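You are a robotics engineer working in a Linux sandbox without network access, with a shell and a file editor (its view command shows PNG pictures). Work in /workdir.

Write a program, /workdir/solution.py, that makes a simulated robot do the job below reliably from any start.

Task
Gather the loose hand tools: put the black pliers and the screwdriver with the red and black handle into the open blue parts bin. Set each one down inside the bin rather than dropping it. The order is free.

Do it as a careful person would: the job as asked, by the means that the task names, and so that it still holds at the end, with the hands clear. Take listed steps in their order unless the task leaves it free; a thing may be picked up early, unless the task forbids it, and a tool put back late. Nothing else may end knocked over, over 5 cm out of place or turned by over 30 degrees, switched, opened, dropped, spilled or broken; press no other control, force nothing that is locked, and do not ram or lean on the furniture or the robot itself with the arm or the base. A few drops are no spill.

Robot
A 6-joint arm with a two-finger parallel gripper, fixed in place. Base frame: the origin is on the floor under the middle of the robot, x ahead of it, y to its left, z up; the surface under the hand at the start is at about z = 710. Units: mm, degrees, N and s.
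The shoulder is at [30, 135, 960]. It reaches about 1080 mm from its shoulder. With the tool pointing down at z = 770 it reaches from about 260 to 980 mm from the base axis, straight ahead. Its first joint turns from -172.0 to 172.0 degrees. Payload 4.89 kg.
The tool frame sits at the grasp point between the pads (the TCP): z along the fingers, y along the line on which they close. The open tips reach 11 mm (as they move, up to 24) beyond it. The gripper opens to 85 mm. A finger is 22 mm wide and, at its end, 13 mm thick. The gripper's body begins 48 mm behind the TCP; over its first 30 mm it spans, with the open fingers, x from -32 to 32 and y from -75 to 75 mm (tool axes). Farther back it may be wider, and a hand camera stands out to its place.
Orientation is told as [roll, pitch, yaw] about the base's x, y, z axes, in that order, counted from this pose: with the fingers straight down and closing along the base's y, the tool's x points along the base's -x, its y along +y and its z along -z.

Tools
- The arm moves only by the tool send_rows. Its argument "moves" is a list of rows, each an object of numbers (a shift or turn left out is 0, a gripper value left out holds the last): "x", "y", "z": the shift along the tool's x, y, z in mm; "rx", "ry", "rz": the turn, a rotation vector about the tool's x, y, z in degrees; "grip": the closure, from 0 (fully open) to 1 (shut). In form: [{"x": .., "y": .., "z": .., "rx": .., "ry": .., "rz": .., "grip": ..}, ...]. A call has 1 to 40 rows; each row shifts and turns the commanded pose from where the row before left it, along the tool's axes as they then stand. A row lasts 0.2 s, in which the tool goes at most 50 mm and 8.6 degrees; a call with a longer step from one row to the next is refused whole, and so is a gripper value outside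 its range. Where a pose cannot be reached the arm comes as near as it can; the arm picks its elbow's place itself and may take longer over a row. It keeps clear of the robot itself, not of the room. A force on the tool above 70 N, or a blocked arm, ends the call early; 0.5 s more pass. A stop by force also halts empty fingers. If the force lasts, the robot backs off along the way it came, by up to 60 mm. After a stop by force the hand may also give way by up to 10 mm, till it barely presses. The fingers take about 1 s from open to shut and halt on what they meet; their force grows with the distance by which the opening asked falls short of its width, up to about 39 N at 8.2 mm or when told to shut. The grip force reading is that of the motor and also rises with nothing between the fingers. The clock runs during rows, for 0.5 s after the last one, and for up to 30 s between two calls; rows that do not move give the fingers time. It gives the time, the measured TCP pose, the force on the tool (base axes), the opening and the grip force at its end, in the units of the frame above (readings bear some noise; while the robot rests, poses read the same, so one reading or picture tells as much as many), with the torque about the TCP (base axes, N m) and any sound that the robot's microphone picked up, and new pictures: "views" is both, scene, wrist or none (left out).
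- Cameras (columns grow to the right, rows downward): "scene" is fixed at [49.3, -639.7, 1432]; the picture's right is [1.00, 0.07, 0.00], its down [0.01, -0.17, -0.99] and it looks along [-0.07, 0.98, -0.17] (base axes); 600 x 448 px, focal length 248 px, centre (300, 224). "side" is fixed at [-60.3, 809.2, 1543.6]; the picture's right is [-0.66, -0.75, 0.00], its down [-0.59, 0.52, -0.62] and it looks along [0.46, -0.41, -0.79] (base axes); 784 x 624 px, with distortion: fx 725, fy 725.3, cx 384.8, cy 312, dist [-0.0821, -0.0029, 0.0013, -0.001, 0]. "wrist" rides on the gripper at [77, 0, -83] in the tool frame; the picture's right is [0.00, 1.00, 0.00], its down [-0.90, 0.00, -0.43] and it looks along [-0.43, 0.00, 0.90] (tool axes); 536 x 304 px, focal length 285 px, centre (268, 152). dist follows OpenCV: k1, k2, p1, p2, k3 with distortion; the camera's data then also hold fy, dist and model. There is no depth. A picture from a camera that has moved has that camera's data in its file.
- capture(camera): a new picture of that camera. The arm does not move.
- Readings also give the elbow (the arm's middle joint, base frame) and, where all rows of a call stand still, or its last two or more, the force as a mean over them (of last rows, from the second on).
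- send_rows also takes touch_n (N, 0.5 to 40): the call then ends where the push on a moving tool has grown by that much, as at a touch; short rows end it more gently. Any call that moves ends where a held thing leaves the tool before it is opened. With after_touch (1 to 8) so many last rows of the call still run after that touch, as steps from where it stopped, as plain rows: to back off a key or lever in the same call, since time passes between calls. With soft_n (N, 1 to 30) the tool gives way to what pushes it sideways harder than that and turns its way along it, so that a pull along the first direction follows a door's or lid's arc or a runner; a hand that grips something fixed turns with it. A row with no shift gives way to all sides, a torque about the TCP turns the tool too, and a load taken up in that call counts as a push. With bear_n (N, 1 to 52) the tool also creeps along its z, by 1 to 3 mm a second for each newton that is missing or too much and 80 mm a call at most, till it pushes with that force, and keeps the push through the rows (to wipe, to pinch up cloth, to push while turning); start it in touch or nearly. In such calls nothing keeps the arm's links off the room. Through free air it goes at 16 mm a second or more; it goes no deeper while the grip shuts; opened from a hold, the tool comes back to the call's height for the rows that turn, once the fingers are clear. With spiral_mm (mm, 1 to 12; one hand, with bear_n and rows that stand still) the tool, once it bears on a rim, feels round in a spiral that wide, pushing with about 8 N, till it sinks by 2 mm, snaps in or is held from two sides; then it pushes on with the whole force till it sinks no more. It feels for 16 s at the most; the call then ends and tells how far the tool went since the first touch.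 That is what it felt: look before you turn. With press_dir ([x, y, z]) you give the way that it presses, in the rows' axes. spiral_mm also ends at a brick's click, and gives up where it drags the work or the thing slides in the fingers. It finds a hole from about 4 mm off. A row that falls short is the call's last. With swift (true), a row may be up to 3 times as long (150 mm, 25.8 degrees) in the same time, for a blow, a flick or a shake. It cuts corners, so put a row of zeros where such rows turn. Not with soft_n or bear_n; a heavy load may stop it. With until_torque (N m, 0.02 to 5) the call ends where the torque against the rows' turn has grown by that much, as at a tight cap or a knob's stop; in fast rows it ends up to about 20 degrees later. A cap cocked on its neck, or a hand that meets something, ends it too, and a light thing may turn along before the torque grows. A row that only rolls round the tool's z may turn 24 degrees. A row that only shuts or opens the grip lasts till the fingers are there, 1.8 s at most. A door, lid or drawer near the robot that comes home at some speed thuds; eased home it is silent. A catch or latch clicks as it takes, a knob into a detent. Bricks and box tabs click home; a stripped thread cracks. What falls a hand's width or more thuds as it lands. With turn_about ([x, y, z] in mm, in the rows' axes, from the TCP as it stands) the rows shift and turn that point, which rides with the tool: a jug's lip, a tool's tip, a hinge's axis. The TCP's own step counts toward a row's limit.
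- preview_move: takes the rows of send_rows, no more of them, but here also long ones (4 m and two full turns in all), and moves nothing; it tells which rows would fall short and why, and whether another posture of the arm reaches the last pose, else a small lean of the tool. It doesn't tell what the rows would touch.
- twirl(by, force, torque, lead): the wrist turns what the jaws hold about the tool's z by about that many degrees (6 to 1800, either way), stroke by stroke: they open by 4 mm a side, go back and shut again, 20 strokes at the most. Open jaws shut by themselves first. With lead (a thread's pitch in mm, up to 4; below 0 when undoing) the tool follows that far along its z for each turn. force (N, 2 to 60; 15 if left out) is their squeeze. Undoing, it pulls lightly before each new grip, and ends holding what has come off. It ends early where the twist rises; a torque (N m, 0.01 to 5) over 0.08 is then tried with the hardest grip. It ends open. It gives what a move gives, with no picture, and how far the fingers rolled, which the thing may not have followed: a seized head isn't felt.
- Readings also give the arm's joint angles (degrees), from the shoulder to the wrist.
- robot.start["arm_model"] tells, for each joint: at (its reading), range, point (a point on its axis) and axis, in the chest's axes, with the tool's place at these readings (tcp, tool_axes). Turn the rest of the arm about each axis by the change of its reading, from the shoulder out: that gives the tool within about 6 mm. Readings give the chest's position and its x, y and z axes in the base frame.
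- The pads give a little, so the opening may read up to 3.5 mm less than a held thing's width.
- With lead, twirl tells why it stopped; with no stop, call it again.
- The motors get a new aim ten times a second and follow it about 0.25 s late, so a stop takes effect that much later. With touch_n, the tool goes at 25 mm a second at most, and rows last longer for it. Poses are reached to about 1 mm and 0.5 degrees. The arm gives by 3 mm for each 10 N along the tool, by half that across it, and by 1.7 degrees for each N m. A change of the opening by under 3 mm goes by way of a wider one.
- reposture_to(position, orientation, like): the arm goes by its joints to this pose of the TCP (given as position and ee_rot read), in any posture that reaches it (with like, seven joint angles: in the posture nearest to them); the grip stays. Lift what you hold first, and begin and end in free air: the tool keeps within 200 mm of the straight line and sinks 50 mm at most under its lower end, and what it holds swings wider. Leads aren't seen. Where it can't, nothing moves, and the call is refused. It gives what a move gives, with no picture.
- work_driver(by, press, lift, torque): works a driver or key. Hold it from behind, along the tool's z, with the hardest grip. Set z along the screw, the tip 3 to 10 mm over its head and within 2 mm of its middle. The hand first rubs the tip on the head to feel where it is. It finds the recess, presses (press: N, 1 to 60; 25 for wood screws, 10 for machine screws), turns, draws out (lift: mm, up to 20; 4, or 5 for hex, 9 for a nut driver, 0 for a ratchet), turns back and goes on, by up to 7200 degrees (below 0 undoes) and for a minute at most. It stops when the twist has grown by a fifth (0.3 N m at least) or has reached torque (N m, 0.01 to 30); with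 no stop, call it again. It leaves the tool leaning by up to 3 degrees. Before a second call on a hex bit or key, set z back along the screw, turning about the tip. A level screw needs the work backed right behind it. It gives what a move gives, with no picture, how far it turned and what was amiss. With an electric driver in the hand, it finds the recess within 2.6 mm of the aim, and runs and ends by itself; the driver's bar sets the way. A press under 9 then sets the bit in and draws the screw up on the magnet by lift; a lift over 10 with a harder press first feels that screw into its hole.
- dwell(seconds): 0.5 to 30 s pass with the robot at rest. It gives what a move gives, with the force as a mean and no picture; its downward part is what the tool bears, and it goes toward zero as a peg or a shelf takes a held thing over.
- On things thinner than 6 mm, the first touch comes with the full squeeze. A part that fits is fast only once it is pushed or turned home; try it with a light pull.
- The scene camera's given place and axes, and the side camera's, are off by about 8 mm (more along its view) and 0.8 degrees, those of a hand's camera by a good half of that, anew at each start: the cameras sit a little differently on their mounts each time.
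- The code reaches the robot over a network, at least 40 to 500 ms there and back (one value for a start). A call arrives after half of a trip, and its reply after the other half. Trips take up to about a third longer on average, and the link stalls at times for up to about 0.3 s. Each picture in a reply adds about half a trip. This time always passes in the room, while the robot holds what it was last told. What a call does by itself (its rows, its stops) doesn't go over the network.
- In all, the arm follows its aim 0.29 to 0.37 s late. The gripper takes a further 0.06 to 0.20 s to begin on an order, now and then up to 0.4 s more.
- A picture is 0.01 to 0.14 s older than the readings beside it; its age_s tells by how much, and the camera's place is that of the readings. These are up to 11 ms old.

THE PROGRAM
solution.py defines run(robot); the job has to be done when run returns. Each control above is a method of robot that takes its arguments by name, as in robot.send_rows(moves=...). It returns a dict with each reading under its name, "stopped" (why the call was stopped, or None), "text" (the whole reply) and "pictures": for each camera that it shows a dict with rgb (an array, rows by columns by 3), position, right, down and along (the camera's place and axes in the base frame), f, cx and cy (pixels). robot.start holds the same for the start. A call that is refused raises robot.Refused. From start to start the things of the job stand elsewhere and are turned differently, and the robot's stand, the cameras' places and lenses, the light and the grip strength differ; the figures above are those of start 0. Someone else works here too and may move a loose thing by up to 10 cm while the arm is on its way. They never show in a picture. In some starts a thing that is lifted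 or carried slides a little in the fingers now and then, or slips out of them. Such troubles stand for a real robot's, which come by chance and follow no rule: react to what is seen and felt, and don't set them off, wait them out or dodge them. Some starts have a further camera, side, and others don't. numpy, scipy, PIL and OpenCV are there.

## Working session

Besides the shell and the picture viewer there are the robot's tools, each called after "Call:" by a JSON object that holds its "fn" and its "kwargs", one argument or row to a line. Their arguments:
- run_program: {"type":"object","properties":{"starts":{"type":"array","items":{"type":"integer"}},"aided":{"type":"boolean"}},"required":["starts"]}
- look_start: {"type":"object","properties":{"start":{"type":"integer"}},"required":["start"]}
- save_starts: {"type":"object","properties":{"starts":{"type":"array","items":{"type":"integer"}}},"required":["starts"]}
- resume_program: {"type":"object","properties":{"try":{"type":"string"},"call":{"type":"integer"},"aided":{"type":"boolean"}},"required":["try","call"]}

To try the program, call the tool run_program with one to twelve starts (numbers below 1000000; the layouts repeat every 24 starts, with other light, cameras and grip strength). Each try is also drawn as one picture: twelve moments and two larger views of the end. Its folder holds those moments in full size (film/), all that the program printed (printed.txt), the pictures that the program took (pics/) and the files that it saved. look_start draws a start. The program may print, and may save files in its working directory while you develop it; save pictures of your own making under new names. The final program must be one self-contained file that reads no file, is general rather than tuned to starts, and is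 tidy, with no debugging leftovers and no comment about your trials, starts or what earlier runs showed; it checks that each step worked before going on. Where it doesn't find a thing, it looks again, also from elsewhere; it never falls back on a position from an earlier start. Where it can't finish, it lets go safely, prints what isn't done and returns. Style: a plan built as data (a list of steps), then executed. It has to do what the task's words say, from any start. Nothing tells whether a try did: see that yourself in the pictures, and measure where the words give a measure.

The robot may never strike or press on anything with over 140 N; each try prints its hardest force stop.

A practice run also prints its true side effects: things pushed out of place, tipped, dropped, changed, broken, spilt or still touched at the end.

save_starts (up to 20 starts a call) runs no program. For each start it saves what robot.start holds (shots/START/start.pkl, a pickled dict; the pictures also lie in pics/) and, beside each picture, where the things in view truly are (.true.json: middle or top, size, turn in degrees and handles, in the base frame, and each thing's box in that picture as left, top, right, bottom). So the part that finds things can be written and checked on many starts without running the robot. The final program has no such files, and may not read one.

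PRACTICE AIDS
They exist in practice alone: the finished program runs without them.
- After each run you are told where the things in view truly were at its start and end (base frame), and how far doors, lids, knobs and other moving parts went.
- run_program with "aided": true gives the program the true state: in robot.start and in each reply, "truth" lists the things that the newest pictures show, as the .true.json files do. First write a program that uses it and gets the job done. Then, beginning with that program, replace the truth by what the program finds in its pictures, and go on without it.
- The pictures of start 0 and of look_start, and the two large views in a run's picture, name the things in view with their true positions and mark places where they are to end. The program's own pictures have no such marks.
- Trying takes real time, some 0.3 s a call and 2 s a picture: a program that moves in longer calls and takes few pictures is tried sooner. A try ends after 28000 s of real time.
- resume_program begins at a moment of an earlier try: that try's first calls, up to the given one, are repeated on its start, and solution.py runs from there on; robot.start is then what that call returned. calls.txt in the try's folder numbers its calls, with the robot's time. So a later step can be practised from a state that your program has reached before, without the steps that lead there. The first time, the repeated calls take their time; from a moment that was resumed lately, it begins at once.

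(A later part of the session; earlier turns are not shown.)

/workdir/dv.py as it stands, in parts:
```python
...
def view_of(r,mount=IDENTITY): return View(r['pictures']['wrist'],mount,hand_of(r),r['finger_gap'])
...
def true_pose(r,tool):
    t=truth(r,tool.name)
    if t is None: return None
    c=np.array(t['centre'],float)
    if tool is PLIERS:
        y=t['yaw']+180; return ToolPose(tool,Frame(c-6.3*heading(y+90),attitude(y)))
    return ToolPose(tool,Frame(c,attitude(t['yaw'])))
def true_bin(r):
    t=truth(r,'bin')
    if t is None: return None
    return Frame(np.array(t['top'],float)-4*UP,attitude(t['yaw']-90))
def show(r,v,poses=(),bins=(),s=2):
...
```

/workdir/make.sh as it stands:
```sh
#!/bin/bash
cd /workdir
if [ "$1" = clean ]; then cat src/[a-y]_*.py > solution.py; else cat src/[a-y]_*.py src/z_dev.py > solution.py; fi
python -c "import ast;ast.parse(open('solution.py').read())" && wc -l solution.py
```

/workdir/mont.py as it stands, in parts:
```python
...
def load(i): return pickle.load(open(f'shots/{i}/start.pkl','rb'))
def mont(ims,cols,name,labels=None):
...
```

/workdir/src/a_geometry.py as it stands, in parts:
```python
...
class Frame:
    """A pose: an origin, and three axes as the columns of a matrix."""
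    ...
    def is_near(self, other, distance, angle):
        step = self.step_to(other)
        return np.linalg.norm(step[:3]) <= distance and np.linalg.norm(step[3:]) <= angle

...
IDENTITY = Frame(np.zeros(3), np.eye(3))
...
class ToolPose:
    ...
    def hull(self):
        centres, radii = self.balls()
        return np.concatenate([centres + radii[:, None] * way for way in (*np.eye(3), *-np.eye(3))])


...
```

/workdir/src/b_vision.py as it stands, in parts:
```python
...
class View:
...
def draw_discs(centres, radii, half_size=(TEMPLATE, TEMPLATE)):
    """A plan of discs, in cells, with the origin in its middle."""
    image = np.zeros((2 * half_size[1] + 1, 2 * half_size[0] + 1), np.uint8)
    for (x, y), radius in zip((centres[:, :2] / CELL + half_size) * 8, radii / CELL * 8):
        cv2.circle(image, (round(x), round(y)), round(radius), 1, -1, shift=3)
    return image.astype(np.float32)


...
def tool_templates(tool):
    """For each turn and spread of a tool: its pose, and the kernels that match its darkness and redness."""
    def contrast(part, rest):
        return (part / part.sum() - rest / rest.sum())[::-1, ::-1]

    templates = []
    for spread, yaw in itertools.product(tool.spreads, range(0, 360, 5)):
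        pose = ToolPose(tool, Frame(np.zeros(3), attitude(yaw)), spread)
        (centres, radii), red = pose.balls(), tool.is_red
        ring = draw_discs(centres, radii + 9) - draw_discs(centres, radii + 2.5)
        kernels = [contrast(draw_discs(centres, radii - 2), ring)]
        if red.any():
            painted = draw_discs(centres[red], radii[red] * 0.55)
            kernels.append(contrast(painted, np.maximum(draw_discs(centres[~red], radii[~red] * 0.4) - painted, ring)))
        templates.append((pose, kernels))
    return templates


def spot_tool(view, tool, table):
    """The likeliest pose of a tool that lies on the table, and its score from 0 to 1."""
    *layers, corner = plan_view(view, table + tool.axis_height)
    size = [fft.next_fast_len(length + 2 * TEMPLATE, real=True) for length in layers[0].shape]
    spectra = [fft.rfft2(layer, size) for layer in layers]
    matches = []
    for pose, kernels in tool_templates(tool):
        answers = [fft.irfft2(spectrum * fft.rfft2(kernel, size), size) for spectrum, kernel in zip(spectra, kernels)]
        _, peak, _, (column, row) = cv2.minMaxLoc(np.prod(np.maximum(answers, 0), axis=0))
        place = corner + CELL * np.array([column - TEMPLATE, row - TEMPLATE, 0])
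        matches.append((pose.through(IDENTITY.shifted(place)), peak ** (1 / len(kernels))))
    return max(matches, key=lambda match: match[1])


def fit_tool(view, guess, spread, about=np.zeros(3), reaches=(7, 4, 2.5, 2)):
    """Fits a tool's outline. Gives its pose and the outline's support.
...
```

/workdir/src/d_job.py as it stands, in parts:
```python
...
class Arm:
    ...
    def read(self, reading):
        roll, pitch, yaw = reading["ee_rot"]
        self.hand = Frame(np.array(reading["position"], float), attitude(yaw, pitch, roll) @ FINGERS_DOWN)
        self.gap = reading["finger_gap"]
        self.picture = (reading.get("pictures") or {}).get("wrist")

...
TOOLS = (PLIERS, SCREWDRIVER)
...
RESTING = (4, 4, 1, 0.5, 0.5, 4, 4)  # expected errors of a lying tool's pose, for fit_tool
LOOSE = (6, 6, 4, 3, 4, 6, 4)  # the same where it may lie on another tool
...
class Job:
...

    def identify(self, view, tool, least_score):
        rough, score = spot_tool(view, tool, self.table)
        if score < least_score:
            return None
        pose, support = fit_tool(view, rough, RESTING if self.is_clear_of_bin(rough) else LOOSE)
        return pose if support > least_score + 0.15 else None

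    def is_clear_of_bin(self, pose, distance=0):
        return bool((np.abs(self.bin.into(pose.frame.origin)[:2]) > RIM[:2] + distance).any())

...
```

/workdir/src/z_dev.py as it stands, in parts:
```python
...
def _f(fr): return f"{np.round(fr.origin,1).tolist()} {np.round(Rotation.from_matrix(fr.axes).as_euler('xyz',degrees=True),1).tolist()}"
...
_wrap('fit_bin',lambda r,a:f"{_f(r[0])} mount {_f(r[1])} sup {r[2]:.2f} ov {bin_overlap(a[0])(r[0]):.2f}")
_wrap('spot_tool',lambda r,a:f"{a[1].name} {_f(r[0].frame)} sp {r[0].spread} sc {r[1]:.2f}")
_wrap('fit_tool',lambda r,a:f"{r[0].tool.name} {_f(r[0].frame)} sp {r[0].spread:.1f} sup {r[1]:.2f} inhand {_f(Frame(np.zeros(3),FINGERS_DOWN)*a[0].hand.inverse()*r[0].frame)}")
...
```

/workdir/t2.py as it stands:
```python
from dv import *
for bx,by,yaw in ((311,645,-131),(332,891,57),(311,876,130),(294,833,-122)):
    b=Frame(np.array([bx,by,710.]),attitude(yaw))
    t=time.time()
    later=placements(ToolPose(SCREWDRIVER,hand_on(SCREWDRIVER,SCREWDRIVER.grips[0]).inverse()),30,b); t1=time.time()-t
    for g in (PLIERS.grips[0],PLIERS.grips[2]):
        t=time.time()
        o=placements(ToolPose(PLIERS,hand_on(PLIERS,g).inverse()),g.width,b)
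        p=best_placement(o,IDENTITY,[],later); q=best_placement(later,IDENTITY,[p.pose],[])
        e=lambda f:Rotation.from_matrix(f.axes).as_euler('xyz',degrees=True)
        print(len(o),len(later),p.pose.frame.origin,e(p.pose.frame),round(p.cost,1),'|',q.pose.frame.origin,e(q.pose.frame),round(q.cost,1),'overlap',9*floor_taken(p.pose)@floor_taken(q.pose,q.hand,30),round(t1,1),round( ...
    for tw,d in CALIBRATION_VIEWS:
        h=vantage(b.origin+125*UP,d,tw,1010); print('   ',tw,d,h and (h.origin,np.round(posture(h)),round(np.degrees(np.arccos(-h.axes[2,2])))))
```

```bash
cd /workdir
python - <<'E'
s=open('src/b_vision.py').read()
s=s.replace('''"""The likeliest pose of a tool that lies on the table, and its score from 0 to 1."""''','''"""The likeliest few poses of a tool that lies on the table, with scores from 0 to 1."""''')
s=s.replace('''    return max(matches, key=lambda match: match[1])
''','''    distinct = []
    for pose, score in sorted(matches, key=lambda match: -match[1]):
        if not any(pose.frame.is_near(other.frame, 60, 60) for other, _ in distinct):
            distinct.append((pose, score))
    return distinct[:3]
''')
s=s.replace("kernels = [contrast(draw_discs(centres, radii - 2), ring)]","kernels = [contrast(draw_discs(centres, np.maximum(radii - 2, 2.5)), ring)]")
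open('src/b_vision.py','w').write(s)
s=open('src/a_geometry.py').read()
s=s.replace('''        return np.concatenate([centres + radii[:, None] * way for way in (*np.eye(3), *-np.eye(3))])
''','''        extents = np.column_stack([radii, radii, np.minimum(radii, self.tool.axis_height)])
        return np.concatenate([centres + extents * way for way in (*np.eye(3), *-np.eye(3))])
''')
open('src/a_geometry.py','w').write(s)
s=open('src/d_job.py').read()
a=s.index("    def identify("); b=s.index("    def is_clear_of_bin")
s=s[:a]+'''    def identify(self, view, tool, least_score):
        """The tool's pose in a view, or None."""
        fits = [fit_tool(view, rough, RESTING if self.is_clear_of_bin(rough) else LOOSE)
                for rough, score in spot_tool(view, tool, self.table) if score > least_score]
        pose, support = max(fits, key=lambda fit: fit[1], default=(None, 0))
        return pose if support > least_score + 0.2 else None

'''+s[b:]
open('src/d_job.py','w').write(s)
s=open('src/z_dev.py').read()
s=s.replace('''f"{a[1].name} {_f(r[0].frame)} sp {r[0].spread} sc {r[1]:.2f}")''','''a[1].name+' '.join(f" {np.round(p.frame.origin[:2]).tolist()} {p.frame.yaw:.0f} sp {p.spread} sc {c:.2f};" for p,c in r))''')
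open('src/z_dev.py','w').write(s)
E
./make.sh; python t2.py | grep overlap
```

```text
1149 solution.py
1200 1200 [18.   9.  12.8] [ -5.   0. 160.] 2.3 | [  1.  -30.   19.5] [-10.   0. -15.] 1.0 overlap 0.0 1.2 4.5
1200 1200 [18. 26. 11.] [  0.   0. 160.] 0.0 | [ -1.  -19.   19.5] [  0.   0. -20.] 0.0 overlap 0.0 1.2 3.9
372 350 [ 1.  22.  18.8] [-15.   0. 160.] 9.6 | [  1.  -22.   19.5] [ -5.   0. -15.] 0.5 overlap 54.0 0.8 1.6
321 350 [ 2.  37.  19.7] [-10.   7. 170.] 10.4 | [  1.  -15.   19.5] [  0.   0. -15.] 0.0 overlap 0.0 0.8 1.5
1200 1181 [ 18.  -22.   18.8] [  15.    0. -160.] 9.6 | [ 1.  15.  19.5] [ 0.  0. 15.] 0.0 overlap 36.0 0.9 3.8
1041 1181 [-13.  15.  12.] [  5.   0. 170.] 1.5 | [  3.  -27.   19.1] [-15.   7.  -0.] 2.2 overlap 9.0 0.9 3.4
1200 1200 [18.   9.  12.8] [ -5.   0. 160.] 2.3 | [  1.  -30.   19.5] [-10.   0. -15.] 1.0 overlap 0.0 0.9 3.9
1200 1200 [  7. -27.  11.] [  0.   0. -20.] 0.0 | [ 6.  22.  19.5] [ -5.   0. 165.] 0.5 overlap 0.0 0.9 3.8
```

Call:
{"fn": "run_program", "kwargs": {
  "starts": [0,3],
  "aided": true
}}

```text
start 0: the program ran to its end; ended at 172 s after 46 calls; force stops 0; side effects: none; picture: runs/007_start0/film.png
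truly, at the start (base frame, mm): black pliers middle [677.0, 605.0, 717.0], turned -120.0 degrees; parts bin top [311.0, 645.0, 714.0], turned -41.0 degrees; cross screwdriver middle [419.0, 257.0, 725.0], turned -120.0 degrees; space bar middle [749.0, 376.0, 731.0], slid to -0.0 (shut 0.0, open 2.0); black laptop middle [789.0, 360.0, 720.0], turned -60.0 degrees
truly, at the end (base frame, mm): black pliers middle [290.0, 639.0, 721.0], turned -108.0 degrees; parts bin top [311.0, 645.0, 714.0], turned -41.0 degrees; cross screwdriver middle [333.0, 625.0, 729.0], turned -118.0 degrees; parts bin middle [311.0, 645.0, 772.0], turned -41.0 degrees; pliers handle middle [305.0, 627.0, 721.0], turned to 0.0 degrees (shut 0.0, open 30.0); marker pen middle [198.0, 481.0, 719.0], turned -45.0 degrees
truly, parts that move: space bar slides from 0 (shut) to 2 (open) mm: -0 at the start, -0 to -0 on the way, -0 at the end; pliers handle turns from 0 (shut) to 30 (open) degrees: -0 at the start, -0 to -0 on the way, 0 at the end; black laptop lid turns from 0 (shut) to 105 (open) degrees: 107 at the start, 107 to 107 on the way, 107 at the end; orange box lid turns from 0 (shut) to 120 (open) degrees: 2 at the start, 2 to 2 on the way, 2 at the end
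Both tools lie in the bin.

start 3: the program ran to its end; ended at 193 s after 50 calls; force stops 0; side effects: none; picture: runs/007_start3/film.png
truly, at the start (base frame, mm): black pliers middle [571.0, 641.0, 717.0], turned -120.0 degrees; parts bin top [296.0, 805.0, 714.0], turned 42.0 degrees; cross screwdriver middle [334.0, 330.0, 725.0], turned 101.0 degrees; space bar middle [643.0, 411.0, 731.0], slid to -0.0 (shut 0.0, open 2.0); black laptop middle [682.0, 396.0, 720.0], turned -60.0 degrees; laptop power button middle [828.0, 318.0, 731.0], slid to -0.0 (shut 0.0, open 2.0); black laptop lid middle [818.0, 474.0, 858.0], turned to 107.0 degrees (shut 0.0, open 105.0); laptop charging plug middle [628.0, 581.0, 722.0], turned 117.0 degrees
truly, at the end (base frame, mm): black pliers middle [306.0, 800.0, 721.0], turned -69.0 degrees; parts bin top [296.0, 805.0, 714.0], turned 42.0 degrees; cross screwdriver middle [272.0, 789.0, 729.0], turned -63.0 degrees; parts bin middle [296.0, 805.0, 772.0], turned 42.0 degrees; pliers handle middle [326.0, 799.0, 721.0], turned to 0.0 degrees (shut 0.0, open 30.0); marker pen middle [92.0, 516.0, 719.0], turned -45.0 degrees
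truly, parts that move: space bar slides from 0 (shut) to 2 (open) mm: -0 at the start, -0 to -0 on the way, -0 at the end; laptop power button slides from 0 (shut) to 2 (open) mm: -0 at the start, -0 to -0 on the way, -0 at the end; black laptop lid turns from 0 (shut) to 105 (open) degrees: 107 at the start, 107 to 107 on the way, 107 at the end; orange box lid turns from 0 (shut) to 120 (open) degrees: 2 at the start, 2 to 2 on the way, 2 at the end; pliers handle turns from 0 (shut) to 30 (open) degrees: -0 at the start, -0 to -0 on the way, 0 at the end
Both tools lie in the bin.
```

```bash
cd /workdir; cut -c1-230 runs/007_start0/trace.txt
```

```text
1 find_bin/search/look_at/travel/rise 1.4 [508.3, 236.6, 1009.7] [0.0, 0.0, 0.0] F [0.0, 0.1, -0.7] gap 85.3 0.1 j 12.5   
2 find_bin/search/look_at/travel 4.3 [390.0, 332.8, 1168.3] [0.1, 17.0, 45.1] F [0.2, 0.4, 0.5] gap 85.3 0.0 j -13.7 PIC  
      spot_bin [322.8, 652.0, 710.0] [0.0, 0.0, 53.0] (0.2s)
3 find_bin/look_at/travel 8.6 [365.6, 626.3, 1011.1] [0.0, 17.0, -32.0] F [1.0, -0.5, -0.2] gap 85.3 0.0 j 78.5 PIC  
4 find_bin/look_at/travel 11.9 [330.9, 602.3, 1111.7] [0.0, 17.0, -82.0] F [-0.1, 1.1, -0.1] gap 85.3 0.1 j 132.5 PIC  
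5 find_bin/look_at/travel 18.1 [341.8, 696.9, 1009.8] [-0.2, 16.8, 68.0] F [-0.5, -0.5, -0.3] gap 85.3 0.2 j -9.0 PIC  
6 find_bin/look_at/travel 22.0 [285.6, 684.6, 1113.2] [0.3, 17.0, 138.4] F [-0.4, 0.6, -0.1] gap 85.3 0.0 j -71.1 PIC  
7 find_bin/look_at/travel 25.9 [279.1, 629.2, 1010.1] [0.2, 17.0, -151.9] F [1.2, -0.4, -0.1] gap 85.3 0.1 j -146.5 PIC  
      spot_bin [310.1, 643.8, 710.0] [0.0, 0.0, -132.0] (0.4s)
      fit_bin [310.7, 645.6, 704.3] [0.0, 0.0, -131.3] mount [4.3, -3.6, 1.0] [-0.1, 0.2, 0.1] sup 0.99 ov 0.90 (0.2s)
8 find_tool/search/look_at/travel 31.6 [60.0, 668.8, 1163.4] [-0.3, 11.8, 90.1] F [0.0, 0.1, -0.8] gap 85.3 0.0 j -10.5 PIC  
      spot_tool pliers [207.0, 1029.0] 55 sp 0 sc 0.32;  [246.0, 1101.0] -110 sp 0 sc 0.32;  [477.0, 669.0] 30 sp 18 sc 0.24; (1.4s)
9 find_tool/search/look_at/travel 37.2 [535.4, 476.7, 1166.4] [-0.1, 12.2, 45.1] F [0.5, 0.1, 0.4] gap 85.3 0.0 j -10.5 PIC  
      spot_tool pliers [683.0, 605.0] 60 sp 0 sc 0.81;  [647.0, 545.0] -120 sp 0 sc 0.40;  [716.0, 593.0] -130 sp 27 sc 0.39; (1.1s)
      fit_tool pliers [682.5, 603.6, 712.5] [-0.0, -0.8, 60.3] sp 0.3 sup 0.93 inhand [285.3, -13.9, -402.7] [-3.2, -12.6, 15.5] (0.1s)
      fit_tool pliers [642.7, 534.1, 711.5] [0.1, 0.1, -119.8] sp 0.3 sup 0.56 inhand [209.9, -34.8, -420.1] [3.2, 11.9, -164.6] (0.2s)
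      fit_tool pliers [718.0, 593.0, 711.4] [-0.1, 0.1, -132.2] sp 26.7 sup 0.27 inhand [302.6, -46.5, -400.2] [0.4, 12.2, -177.3] (0.2s)
10 find_tool/look_at/travel 44.4 [631.0, 608.0, 1005.4] [0.2, 16.9, 174.4] F [-0.7, 0.5, 0.4] gap 85.3 0.2 j -134.5 PIC  
      spot_tool pliers [682.0, 604.0] 60 sp 0 sc 0.82;  [436.0, 301.0] -115 sp 0 sc 0.43;  [649.0, 547.0] -120 sp 0 sc 0.41; (0.6s)
      fit_tool pliers [682.1, 602.1, 714.5] [0.0, 0.1, 60.2] sp 0.3 sup 0.93 inhand [35.3, -0.1, -293.3] [15.6, 6.7, -113.2] (0.2s)
      fit_tool pliers [435.7, 296.0, 711.4] [0.0, 0.1, -114.9] sp -3.0 sup 0.39 inhand [242.3, 328.7, -234.8] [-16.0, -5.2, 71.4] (0.2s)
      fit_tool pliers [641.2, 530.8, 712.5] [0.0, -0.0, -120.0] sp 0.6 sup 0.52 inhand [68.2, 74.8, -285.6] [-15.5, -6.7, 66.6] (0.2s)
      grasp_options 190 Grip(point=(0, 0), skew=0, width=46, opening=np.float64(56.21811758796155), cost=0) [0.0, 0.0, 16.1] [0.0, 0.0, 0.0] (0.3s)
11 pick_up/travel 52.4 [682.7, 603.3, 881.7] [-0.2, 0.0, 60.3] F [0.1, 0.9, 0.2] gap 56.5 0.0 j -25.0   
12 pick_up 58.6 [683.2, 602.1, 758.9] [-0.2, 0.0, 60.3] F [0.3, 0.6, -0.2] gap 56.5 0.0 j -25.1 PIC  
      fit_tool pliers [681.4, 600.5, 717.4] [0.1, -0.7, 60.2] sp -0.5 sup 0.92 inhand [-2.3, 0.9, -41.5] [0.3, -0.7, -0.1] (0.2s)
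13 pick_up 60.3 [681.0, 600.4, 762.6] [0.1, -0.4, 60.3] F [0.1, -0.3, 0.3] gap 56.5 0.1 j -25.2   
14 pick_up/feel_down 62.5 [680.8, 600.3, 738.1] [0.1, -0.4, 60.3] F [-1.2, -0.3, 0.6] gap 56.5 0.0 j -25.2   
15 pick_up/feel_down 64.8 [680.5, 600.2, 729.6] [0.0, -0.4, 60.3] F [-0.1, -0.1, 1.0] gap 56.5 0.1 j -25.2  stopped in row 8: the force on the tool changed by as much a 
16 pick_up 66.3 [682.0, 600.4, 733.4] [0.1, -0.4, 60.3] F [0.3, 0.1, -0.4] gap 56.5 0.1 j -25.3 PIC  
      fit_tool pliers [681.2, 600.3, 716.6] [0.2, -0.1, 60.1] sp -0.6 sup 0.91 inhand [-0.6, 0.6, -16.8] [0.1, 0.3, -0.2] (0.1s)
17 pick_up/set_gap 68.7 [682.4, 600.4, 733.7] [0.2, -0.6, 60.3] F [-0.2, 1.3, -0.1] gap 46.6 37.9 j -25.4   
18 pick_up 71.9 [681.5, 600.0, 881.7] [0.3, -0.6, 60.3] F [0.3, -0.6, -1.6] gap 46.6 38.6 j -25.4 PIC  
      fit_tool pliers [680.9, 600.2, 865.1] [0.2, 1.0, 60.1] sp -0.8 sup 0.89 inhand [-0.3, 0.5, -16.6] [-0.1, 1.6, -0.2] (0.1s)
      best_placement 1200 tool [18.0, -11.0, 12.6] [5.0, 0.0, -160.0] hand [17.4, -9.1, 29.1] [5.1, -1.6, -160.0] cost 2.1 (1.9s)
19 set_down/line_up 80.4 [291.1, 638.9, 883.4] [5.3, -1.3, 69.0] F [0.4, -0.4, -3.3] gap 46.6 38.1 j -12.3 PIC  
      fit_tool pliers [289.0, 639.5, 868.1] [4.2, 1.5, 69.3] sp -1.2 sup 0.87 inhand [-0.5, 0.7, -15.5] [-1.1, 2.8, 0.1] (0.2s)
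      fit_bin [311.0, 646.5, 704.3] [0.0, 0.0, -131.6] mount [4.3, -3.6, 1.0] [-0.1, 0.2, 0.1] sup 0.92 ov 0.97 (0.0s)
      best_placement 1200 tool [18.0, -5.0, 11.4] [0.0, 0.0, -160.0] hand [17.9, -3.9, 26.9] [1.1, -2.8, -160.1] cost 0.4 (1.9s)
20 set_down/line_up 86.2 [295.8, 636.1, 881.9] [0.9, -2.8, 68.5] F [-0.2, 0.0, -2.9] gap 46.6 38.0 j -10.8   
21 set_down/feel_down 93.2 [297.4, 634.4, 739.6] [0.9, -2.7, 68.5] F [0.6, 0.5, -1.2] gap 46.6 37.5 j -11.0   
22 set_down/feel_down 94.5 [297.6, 634.6, 738.1] [1.0, -2.8, 68.5] F [-0.5, 0.2, -2.1] gap 46.6 38.3 j -11.0  stopped in row 3: the force on the tool changed by as much a 
23 set_down/rests_in_bin/view 95.8 [297.6, 634.7, 738.2] [1.0, -2.8, 68.5] F [0.2, 0.6, -3.4] gap 46.6 38.0 j -11.0 PIC  
      fit_tool pliers [296.7, 634.5, 722.2] [1.2, 1.9, 68.4] sp -1.2 sup 0.93 inhand [-1.3, 0.5, -16.0] [0.2, 4.7, -0.2] (0.2s)
24 set_down/let_go/set_gap 97.5 [297.6, 634.7, 738.3] [1.0, -2.8, 68.5] F [0.3, 1.3, -0.1] gap 53.6 0.1 j -11.0   
25 set_down/let_go/rise 100.9 [297.0, 634.6, 1004.5] [1.0, -2.8, 68.5] F [0.4, 0.2, -0.6] gap 53.6 0.1 j -10.9   
26 find_tool/search/look_at/travel 102.9 [327.9, 693.7, 1005.1] [-0.2, 17.0, 68.9] F [0.5, 0.6, 0.1] gap 85.1 0.0 j -9.0 PIC  
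      spot_tool pliers [298.0, 638.0] 70 sp 0 sc 0.66;  [271.0, 566.0] -110 sp 0 sc 0.38;  [334.0, 626.0] -125 sp 27 sc 0.34; (0.7s)
      fit_tool pliers [298.5, 638.9, 727.0] [0.2, 4.0, 68.7] sp -0.2 sup 0.76 inhand [22.3, 8.7, -283.9] [0.5, -13.0, -0.2] (0.2s)
      fit_tool pliers [270.8, 566.9, 727.2] [-1.0, 1.9, -111.1] sp 0.4 sup 0.48 inhand [-51.6, 8.7, -306.3] [-1.2, 18.9, 180.0] (0.2s)
      fit_bin [310.8, 645.7, 704.3] [0.0, 0.0, -131.4] mount [4.3, -3.6, 1.0] [-0.1, 0.2, 0.1] sup 0.98 ov 0.96 (0.0s)
27 find_tool/search/look_at/travel 107.2 [62.1, 668.8, 1164.8] [0.0, 11.9, 89.9] F [-0.2, 1.2, 0.0] gap 85.1 0.1 j -10.6 PIC  
      spot_tool screwdriver [-669.0, 350.0] 0 sp 0 sc 0.00;  [-669.0, 350.0] 65 sp 0 sc 0.00;  [-669.0, 350.0] 125 sp 0 sc 0.00; (0.5s)
28 find_tool/search/look_at/travel 112.0 [532.8, 474.1, 1164.7] [-0.1, 12.1, 45.0] F [-0.2, 0.2, -0.3] gap 85.1 0.0 j -10.4 PIC  
      spot_tool screwdriver [419.0, 262.0] -120 sp 0 sc 0.49;  [473.0, 346.0] 55 sp 0 sc 0.42;  [383.0, 319.0] -170 sp 0 sc 0.33; (0.5s)
      fit_tool screwdriver [420.0, 258.8, 720.3] [0.0, 0.1, -119.7] sp 0.0 sup 0.97 inhand [-133.7, -71.6, -483.3] [3.1, 11.8, -164.4] (0.1s)
      fit_tool screwdriver [473.6, 340.8, 719.9] [-0.0, -0.0, 53.9] sp 0.0 sup 0.47 inhand [-39.9, -51.6, -463.5] [-1.8, -12.0, 9.1] (0.2s)
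29 find_tool/look_at/travel 115.7 [460.3, 286.3, 1003.5] [0.0, 16.7, 36.0] F [-0.7, -0.9, 0.4] gap 85.1 0.1 j -13.6 PIC  
      spot_tool screwdriver [418.0, 261.0] -120 sp 0 sc 0.73;  [469.0, 348.0] 60 sp 0 sc 0.71;  [400.0, 351.0] 110 sp 0 sc 0.34; (0.3s)
      fit_tool screwdriver [419.9, 259.8, 719.9] [-0.0, 0.5, -120.3] sp 0.0 sup 0.94 inhand [35.2, 2.3, -285.5] [6.9, 15.7, -155.3] (0.1s)
      fit_tool screwdriver [464.7, 347.8, 719.4] [-0.0, -0.1, 65.2] sp 0.0 sup 0.46 inhand [119.7, 47.2, -260.7] [-8.3, -14.6, 30.3] (0.2s)
      grasp_options 242 Grip(point=(-48, 0), skew=180, width=30, opening=np.float64(48.0), cost=0) [-48.0, 0.0, 13.2] [0.0, 0.0, 180.0] (0.4s)
30 pick_up/travel 121.0 [444.7, 301.7, 881.1] [-0.1, -0.3, 59.8] F [-0.8, -0.6, -0.3] gap 47.9 0.0 j -37.7   
31 pick_up 126.4 [444.1, 300.2, 781.9] [-0.1, -0.3, 59.8] F [-0.3, -0.5, 0.3] gap 47.9 0.0 j -37.9 PIC  
      fit_tool screwdriver [419.1, 258.7, 723.6] [-0.0, 1.8, -120.4] sp 0.0 sup 0.87 inhand [-48.7, 0.8, -58.0] [-0.1, 1.5, 179.8] (0.2s)
32 pick_up 128.1 [442.6, 300.1, 784.3] [0.0, -1.7, 59.8] F [0.3, 0.5, 1.4] gap 47.9 0.0 j -38.3   
33 pick_up/feel_down 131.3 [444.3, 299.1, 738.3] [0.0, -1.7, 59.8] F [-0.3, 0.1, 0.5] gap 47.9 0.2 j -38.5   
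34 pick_up/feel_down 133.5 [443.7, 301.3, 731.4] [0.0, -1.7, 59.9] F [-0.3, 0.0, -0.3] gap 47.9 0.1 j -38.2  stopped in row 7: the force on the tool changed by as much a 
35 pick_up 135.3 [443.1, 299.7, 738.9] [0.0, -1.7, 59.8] F [-0.6, 0.7, -0.1] gap 47.9 0.0 j -38.4 PIC  
      fit_tool screwdriver [418.9, 257.7, 723.9] [-0.0, 1.9, -120.4] sp 0.0 sup 0.94 inhand [-48.9, -0.2, -13.5] [0.0, 0.2, 179.8] (0.2s)
36 pick_up/set_gap 137.2 [443.2, 299.7, 738.9] [0.0, -1.7, 59.9] F [0.4, -0.4, 0.5] gap 33.2 38.9 j -38.4   
37 pick_up 140.3 [442.5, 299.7, 881.0] [0.0, -1.7, 59.9] F [-0.5, -0.4, -0.4] gap 33.2 39.1 j -38.4 PIC  
      fit_tool screwdriver [418.9, 258.7, 861.7] [0.0, 6.3, -119.9] sp 0.0 sup 0.53 inhand [-47.9, -0.1, -17.9] [0.0, 4.6, -179.8] (0.2s)
      fit_tool screwdriver [419.4, 258.9, 859.9] [0.2, 9.9, -119.1] sp 0.0 sup 0.53 inhand [-47.5, -0.5, -19.7] [0.2, 8.2, -179.0] (0.1s)
      fit_tool screwdriver [418.6, 258.4, 863.2] [0.0, 3.0, -120.4] sp 0.0 sup 0.50 inhand [-48.2, 0.0, -16.3] [0.0, 1.3, 179.7] (0.2s)
      fit_tool screwdriver [420.2, 259.3, 857.6] [0.7, 14.7, -117.8] sp 0.0 sup 0.47 inhand [-46.8, -1.0, -22.0] [0.7, 13.0, -177.7] (0.1s)
      fit_tool screwdriver [418.2, 258.4, 864.4] [0.1, -0.1, -121.2] sp 0.0 sup 0.50 inhand [-48.4, 0.3, -15.2] [0.2, -1.8, 178.9] (0.2s)
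      best_placement 1200 tool [1.0, 32.0, 19.5] [10.0, 0.0, 15.0] hand [-45.9, 16.9, 33.3] [-10.0, 4.5, -166.0] cost 1.0 (0.9s)
38 set_down/line_up 147.2 [354.2, 668.5, 881.8] [-10.0, 4.2, 63.0] F [0.5, -0.8, -0.3] gap 32.6 38.5 j -3.9 PIC  
      fit_tool screwdriver [332.7, 622.4, 874.2] [10.0, -5.8, -117.3] sp 0.0 sup 0.57 inhand [-50.2, 0.3, -11.4] [0.0, -1.7, 180.0] (0.1s)
      fit_tool screwdriver [333.4, 622.3, 872.3] [10.0, -1.7, -115.7] sp 0.0 sup 0.53 inhand [-49.8, -0.1, -13.4] [0.1, 2.7, -179.2] (0.2s)
      fit_tool screwdriver [332.3, 622.5, 875.2] [10.2, -8.0, -118.3] sp 0.0 sup 0.53 inhand [-50.3, 0.5, -10.4] [0.1, -4.0, 179.4] (0.1s)
      fit_tool screwdriver [334.3, 622.3, 870.4] [10.3, 2.7, -113.6] sp 0.0 sup 0.50 inhand [-49.2, -0.6, -15.4] [0.5, 7.4, -177.9] (0.1s)
      fit_tool screwdriver [332.0, 622.6, 875.5] [10.4, -8.6, -118.9] sp 0.0 sup 0.53 inhand [-50.4, 0.6, -10.1] [0.2, -4.6, 178.9] (0.2s)
      fit_bin [311.0, 645.5, 704.3] [0.0, 0.0, -131.2] mount [4.3, -3.6, 1.0] [-0.1, 0.2, 0.1] sup 0.80 ov 0.93 (0.0s)
      best_placement 1200 tool [0.0, 31.0, 19.1] [15.0, 7.0, 15.0] hand [-45.5, 15.6, 37.5] [-15.1, -8.6, -164.5] cost 2.2 (1.0s)
39 set_down/line_up 151.7 [353.5, 669.7, 882.8] [-15.0, -8.5, 64.3] F [0.3, 0.8, -1.6] gap 32.6 39.1 j -3.9   
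40 set_down/feel_down 158.3 [351.1, 668.0, 749.8] [-15.0, -7.9, 64.5] F [1.0, 0.1, 1.7] gap 32.0 38.9 j -3.9   
41 set_down/feel_down 160.6 [351.9, 668.3, 743.5] [-15.0, -7.9, 64.5] F [0.5, -1.2, 0.4] gap 32.0 39.4 j -4.0  stopped in row 8: the force on the tool changed by as much a 
42 set_down/rests_in_bin/view 161.8 [350.6, 668.8, 743.9] [-15.2, -8.2, 64.7] F [-0.1, -0.9, 2.2] gap 32.0 38.2 j -4.0 PIC  
      fit_tool screwdriver [331.6, 624.9, 728.1] [15.1, 3.6, -116.8] sp 0.0 sup 0.50 inhand [-49.6, 0.8, -8.9] [0.0, -4.8, 179.7] (0.2s)
      fit_tool screwdriver [332.9, 625.3, 725.3] [15.3, 8.9, -114.8] sp 0.0 sup 0.47 inhand [-49.0, 0.6, -12.0] [0.0, 0.8, -179.7] (0.2s)
      fit_tool screwdriver [330.0, 624.3, 731.6] [15.1, -1.7, -119.3] sp 0.0 sup 0.47 inhand [-50.3, 1.0, -5.1] [0.2, -10.6, 178.7] (0.2s)
      fit_tool screwdriver [334.3, 625.5, 723.9] [16.2, 11.7, -111.8] sp 0.0 sup 0.43 inhand [-48.5, -0.2, -13.7] [0.4, 4.3, -177.6] (0.1s)
      fit_tool screwdriver [328.5, 624.1, 734.3] [15.6, -5.5, -121.9] sp 0.0 sup 0.40 inhand [-50.8, 1.5, -2.1] [0.9, -14.9, 177.1] (0.2s)
43 set_down/let_go/set_gap 163.9 [350.9, 668.7, 743.8] [-14.9, -8.6, 64.6] F [0.5, -0.6, 1.9] gap 38.9 0.0 j -4.1   
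44 set_down/let_go/rise 167.2 [353.0, 669.0, 1003.6] [-15.0, -8.6, 64.6] F [-0.3, -0.2, -0.4] gap 38.9 0.0 j -4.2   
45 find_tool/search/look_at/travel 169.6 [327.7, 691.3, 1002.8] [0.1, 17.1, 68.8] F [0.1, -0.6, -0.2] gap 85.5 0.1 j -9.1 PIC  
      spot_tool screwdriver [380.0, 721.0] 65 sp 0 sc 0.69;  [341.0, 631.0] -115 sp 0 sc 0.64;  [281.0, 577.0] -135 sp 0 sc 0.43; (0.3s)
      fit_tool screwdriver [384.4, 719.7, 725.2] [-0.0, 1.4, 60.5] sp 0.0 sup 0.34 inhand [126.5, -43.0, -251.4] [2.4, -15.6, -8.5] (0.2s)
      fit_tool screwdriver [333.0, 625.7, 734.2] [-0.1, 9.9, -115.9] sp 0.0 sup 0.82 inhand [22.4, -29.2, -274.1] [-1.5, 26.9, 174.8] (0.2s)
      fit_tool screwdriver [284.9, 569.7, 720.3] [-0.0, -0.9, -129.5] sp 0.0 sup 0.33 inhand [-40.1, -4.7, -307.9] [-5.4, 15.4, 161.0] (0.2s)
      fit_bin [310.9, 645.6, 704.3] [0.0, 0.0, -131.4] mount [4.3, -3.6, 1.0] [-0.1, 0.2, 0.1] sup 0.98 ov 0.97 (0.0s)
46 find_tool/search/look_at/travel 172.2 [315.8, 684.8, 1004.0] [0.1, 17.1, 69.9] F [0.6, -0.4, 0.9] gap 85.5 0.0 j -9.5 PIC  
      spot_tool pliers [297.0, 638.0] 70 sp 0 sc 0.57;  [333.0, 659.0] -115 sp 18 sc 0.39;  [273.0, 578.0] 85 sp 9 sc 0.34; (0.7s)
      fit_tool pliers [297.6, 640.2, 727.1] [1.3, 5.3, 71.0] sp -0.7 sup 0.64 inhand [35.4, 1.3, -278.8] [0.9, -11.8, 1.2] (0.2s)
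      fit_tool pliers [330.8, 650.9, 726.6] [1.8, 1.7, -115.0] sp 10.9 sup 0.28 inhand [56.1, -26.2, -272.9] [0.4, 18.8, 174.9] (0.2s)
      fit_bin [311.0, 645.9, 704.3] [0.0, 0.0, -131.3] mount [4.3, -3.6, 1.0] [-0.1, 0.2, 0.1] sup 0.97 ov 0.96 (0.0s)
```

View /workdir/runs/007_start0/film.png

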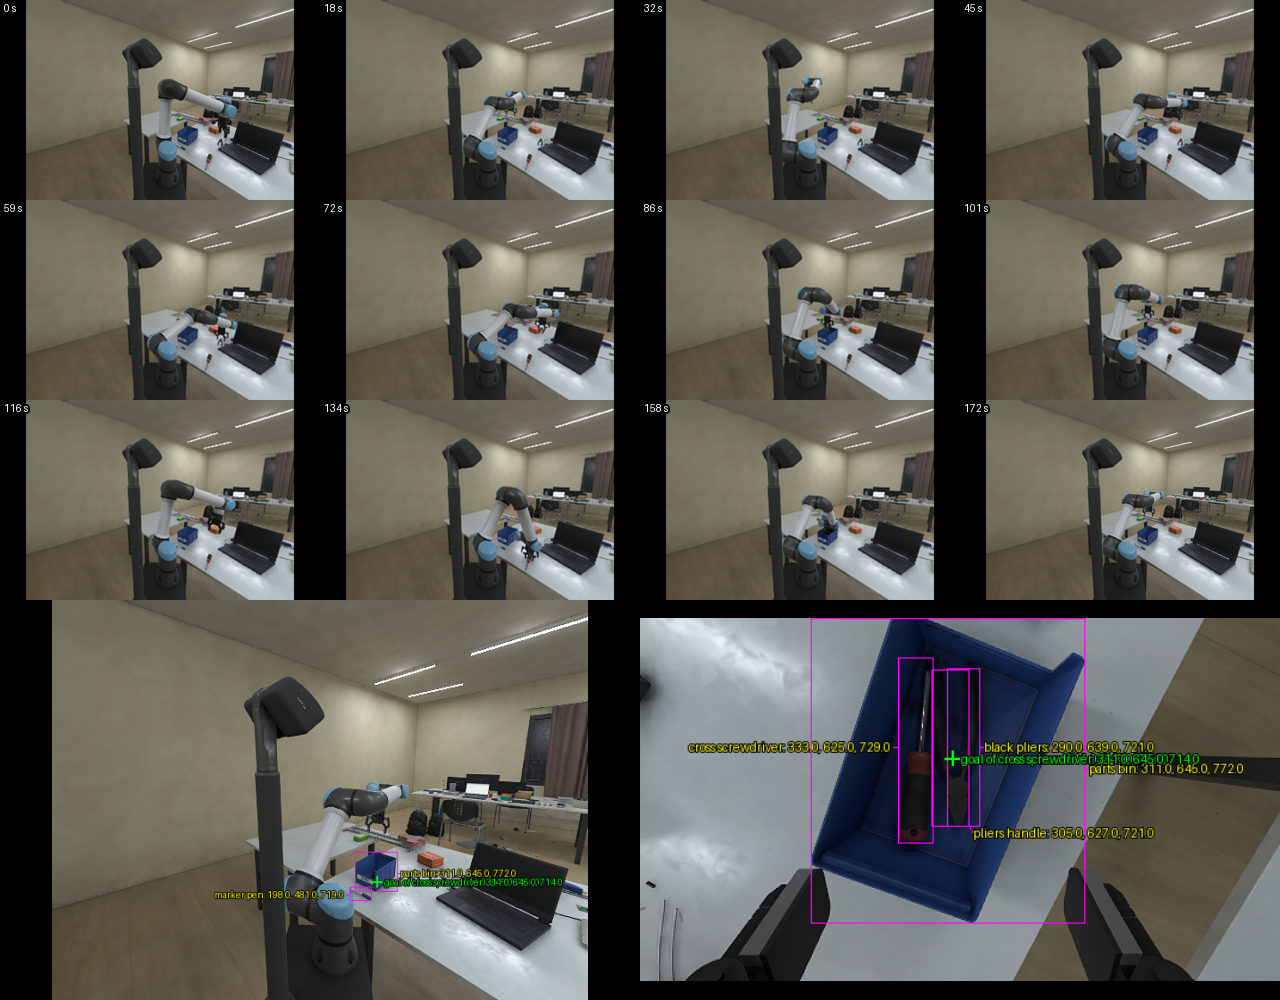

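```bash
cd /workdir; head -c 1500 runs/007_start0/calls.txt; cat >> dv.py <<'E'
def load_run(d):
    L=pickle.load(open(d+'/log.pkl','rb')); m=L[0][1].get('mount'); return L,(Frame(*m) if m else IDENTITY)
def ee(f): return Rotation.from_matrix(f.axes).as_euler('xyz',degrees=True)
E
cat > t3.py <<'E'
from dv import *
L,m=load_run(sys.argv[1]); ims=[];lab=[]
for k in map(int,sys.argv[2:]):
    r=L[k][1]; v=view_of(r,m); ps=[p for p in (true_pose(r,t) for t in TOOLS) if p]
    print(k,[(t['name'],t.get('centre'),t.get('tilt')) for t in r['truth'] if 'pliers' in t['name'] or 'screw' in t['name']])
    ims.append(show(r,v,ps,[true_bin(r)] if true_bin(r) else []));lab.append(k)
mont(ims,2,'v/m.png',lab)
E
python t3.py runs/007_start0 19 23 35 37 38 42
```

```text
1 1.4 s send_rows
2 4.3 s send_rows
3 8.6 s send_rows
4 11.9 s send_rows
5 18.1 s send_rows
6 22.0 s send_rows
7 25.9 s send_rows
8 31.6 s send_rows
9 37.2 s send_rows
10 44.4 s send_rows
11 52.4 s send_rows
12 58.6 s send_rows
13 60.3 s send_rows
14 62.5 s send_rows
15 64.8 s send_rows
16 66.3 s send_rows
17 68.7 s send_rows
18 71.9 s send_rows
19 80.4 s send_rows
20 86.2 s send_rows
21 93.2 s send_rows
22 94.5 s send_rows
23 95.8 s send_rows
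24 97.5 s send_rows
25 100.9 s send_rows
26 102.9 s send_rows
27 107.2 s send_rows
28 112.0 s send_rows
29 115.7 s send_rows
30 121.0 s send_rows
31 126.4 s send_rows
32 128.1 s send_rows
33 131.3 s send_rows
34 133.5 s send_rows
35 135.3 s send_rows
36 137.2 s send_rows
37 140.3 s send_rows
38 147.2 s send_rows
39 151.7 s send_rows
40 158.3 s send_rows
41 160.6 s send_rows
42 161.8 s send_rows
43 163.9 s send_rows
44 167.2 s send_rows
45 169.6 s send_rows
46 172.2 s send_rows
19 [('black pliers', [284.0, 643.0, 868.0], 5), ('cross screwdriver', [419.0, 257.0, 725.0], 0), ('pliers handle', [299.0, 630.0, 866.0], None)]
23 [('black pliers', [292.0, 639.0, 722.0], 1), ('cross screwdriver', [419.0, 257.0, 725.0], 0), ('pliers handle', [306.0, 626.0, 721.0], None)]
35 [('black pliers', [292.0, 639.0, 721.0], 0), ('cross screwdriver', [419.0, 257.0, 725.0], 0), ('pliers handle', [306.0, 625.0, 721.0], None)]
37 [('black pliers', [292.0, 639.0, 721.0], 0), ('cross screwdriver', [419.0, 257.0, 868.0], 1), ('pliers handle', [306.0, 625.0, 721.0], None)]
38 [('black pliers', [292.0, 639.0, 721.0], 0), ('cross screwdriver', [334.0, 623.0, 874.0], 15), ('pliers handle', [306.0, 625.0, 721.0], None)]
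42 [('black pliers', [292.0, 639.0, 721.0], 0), ('cross screwdriver', [331.0, 625.0, 730.0], 24), ('pliers handle', [306.0, 625.0, 721.0], None)]
```

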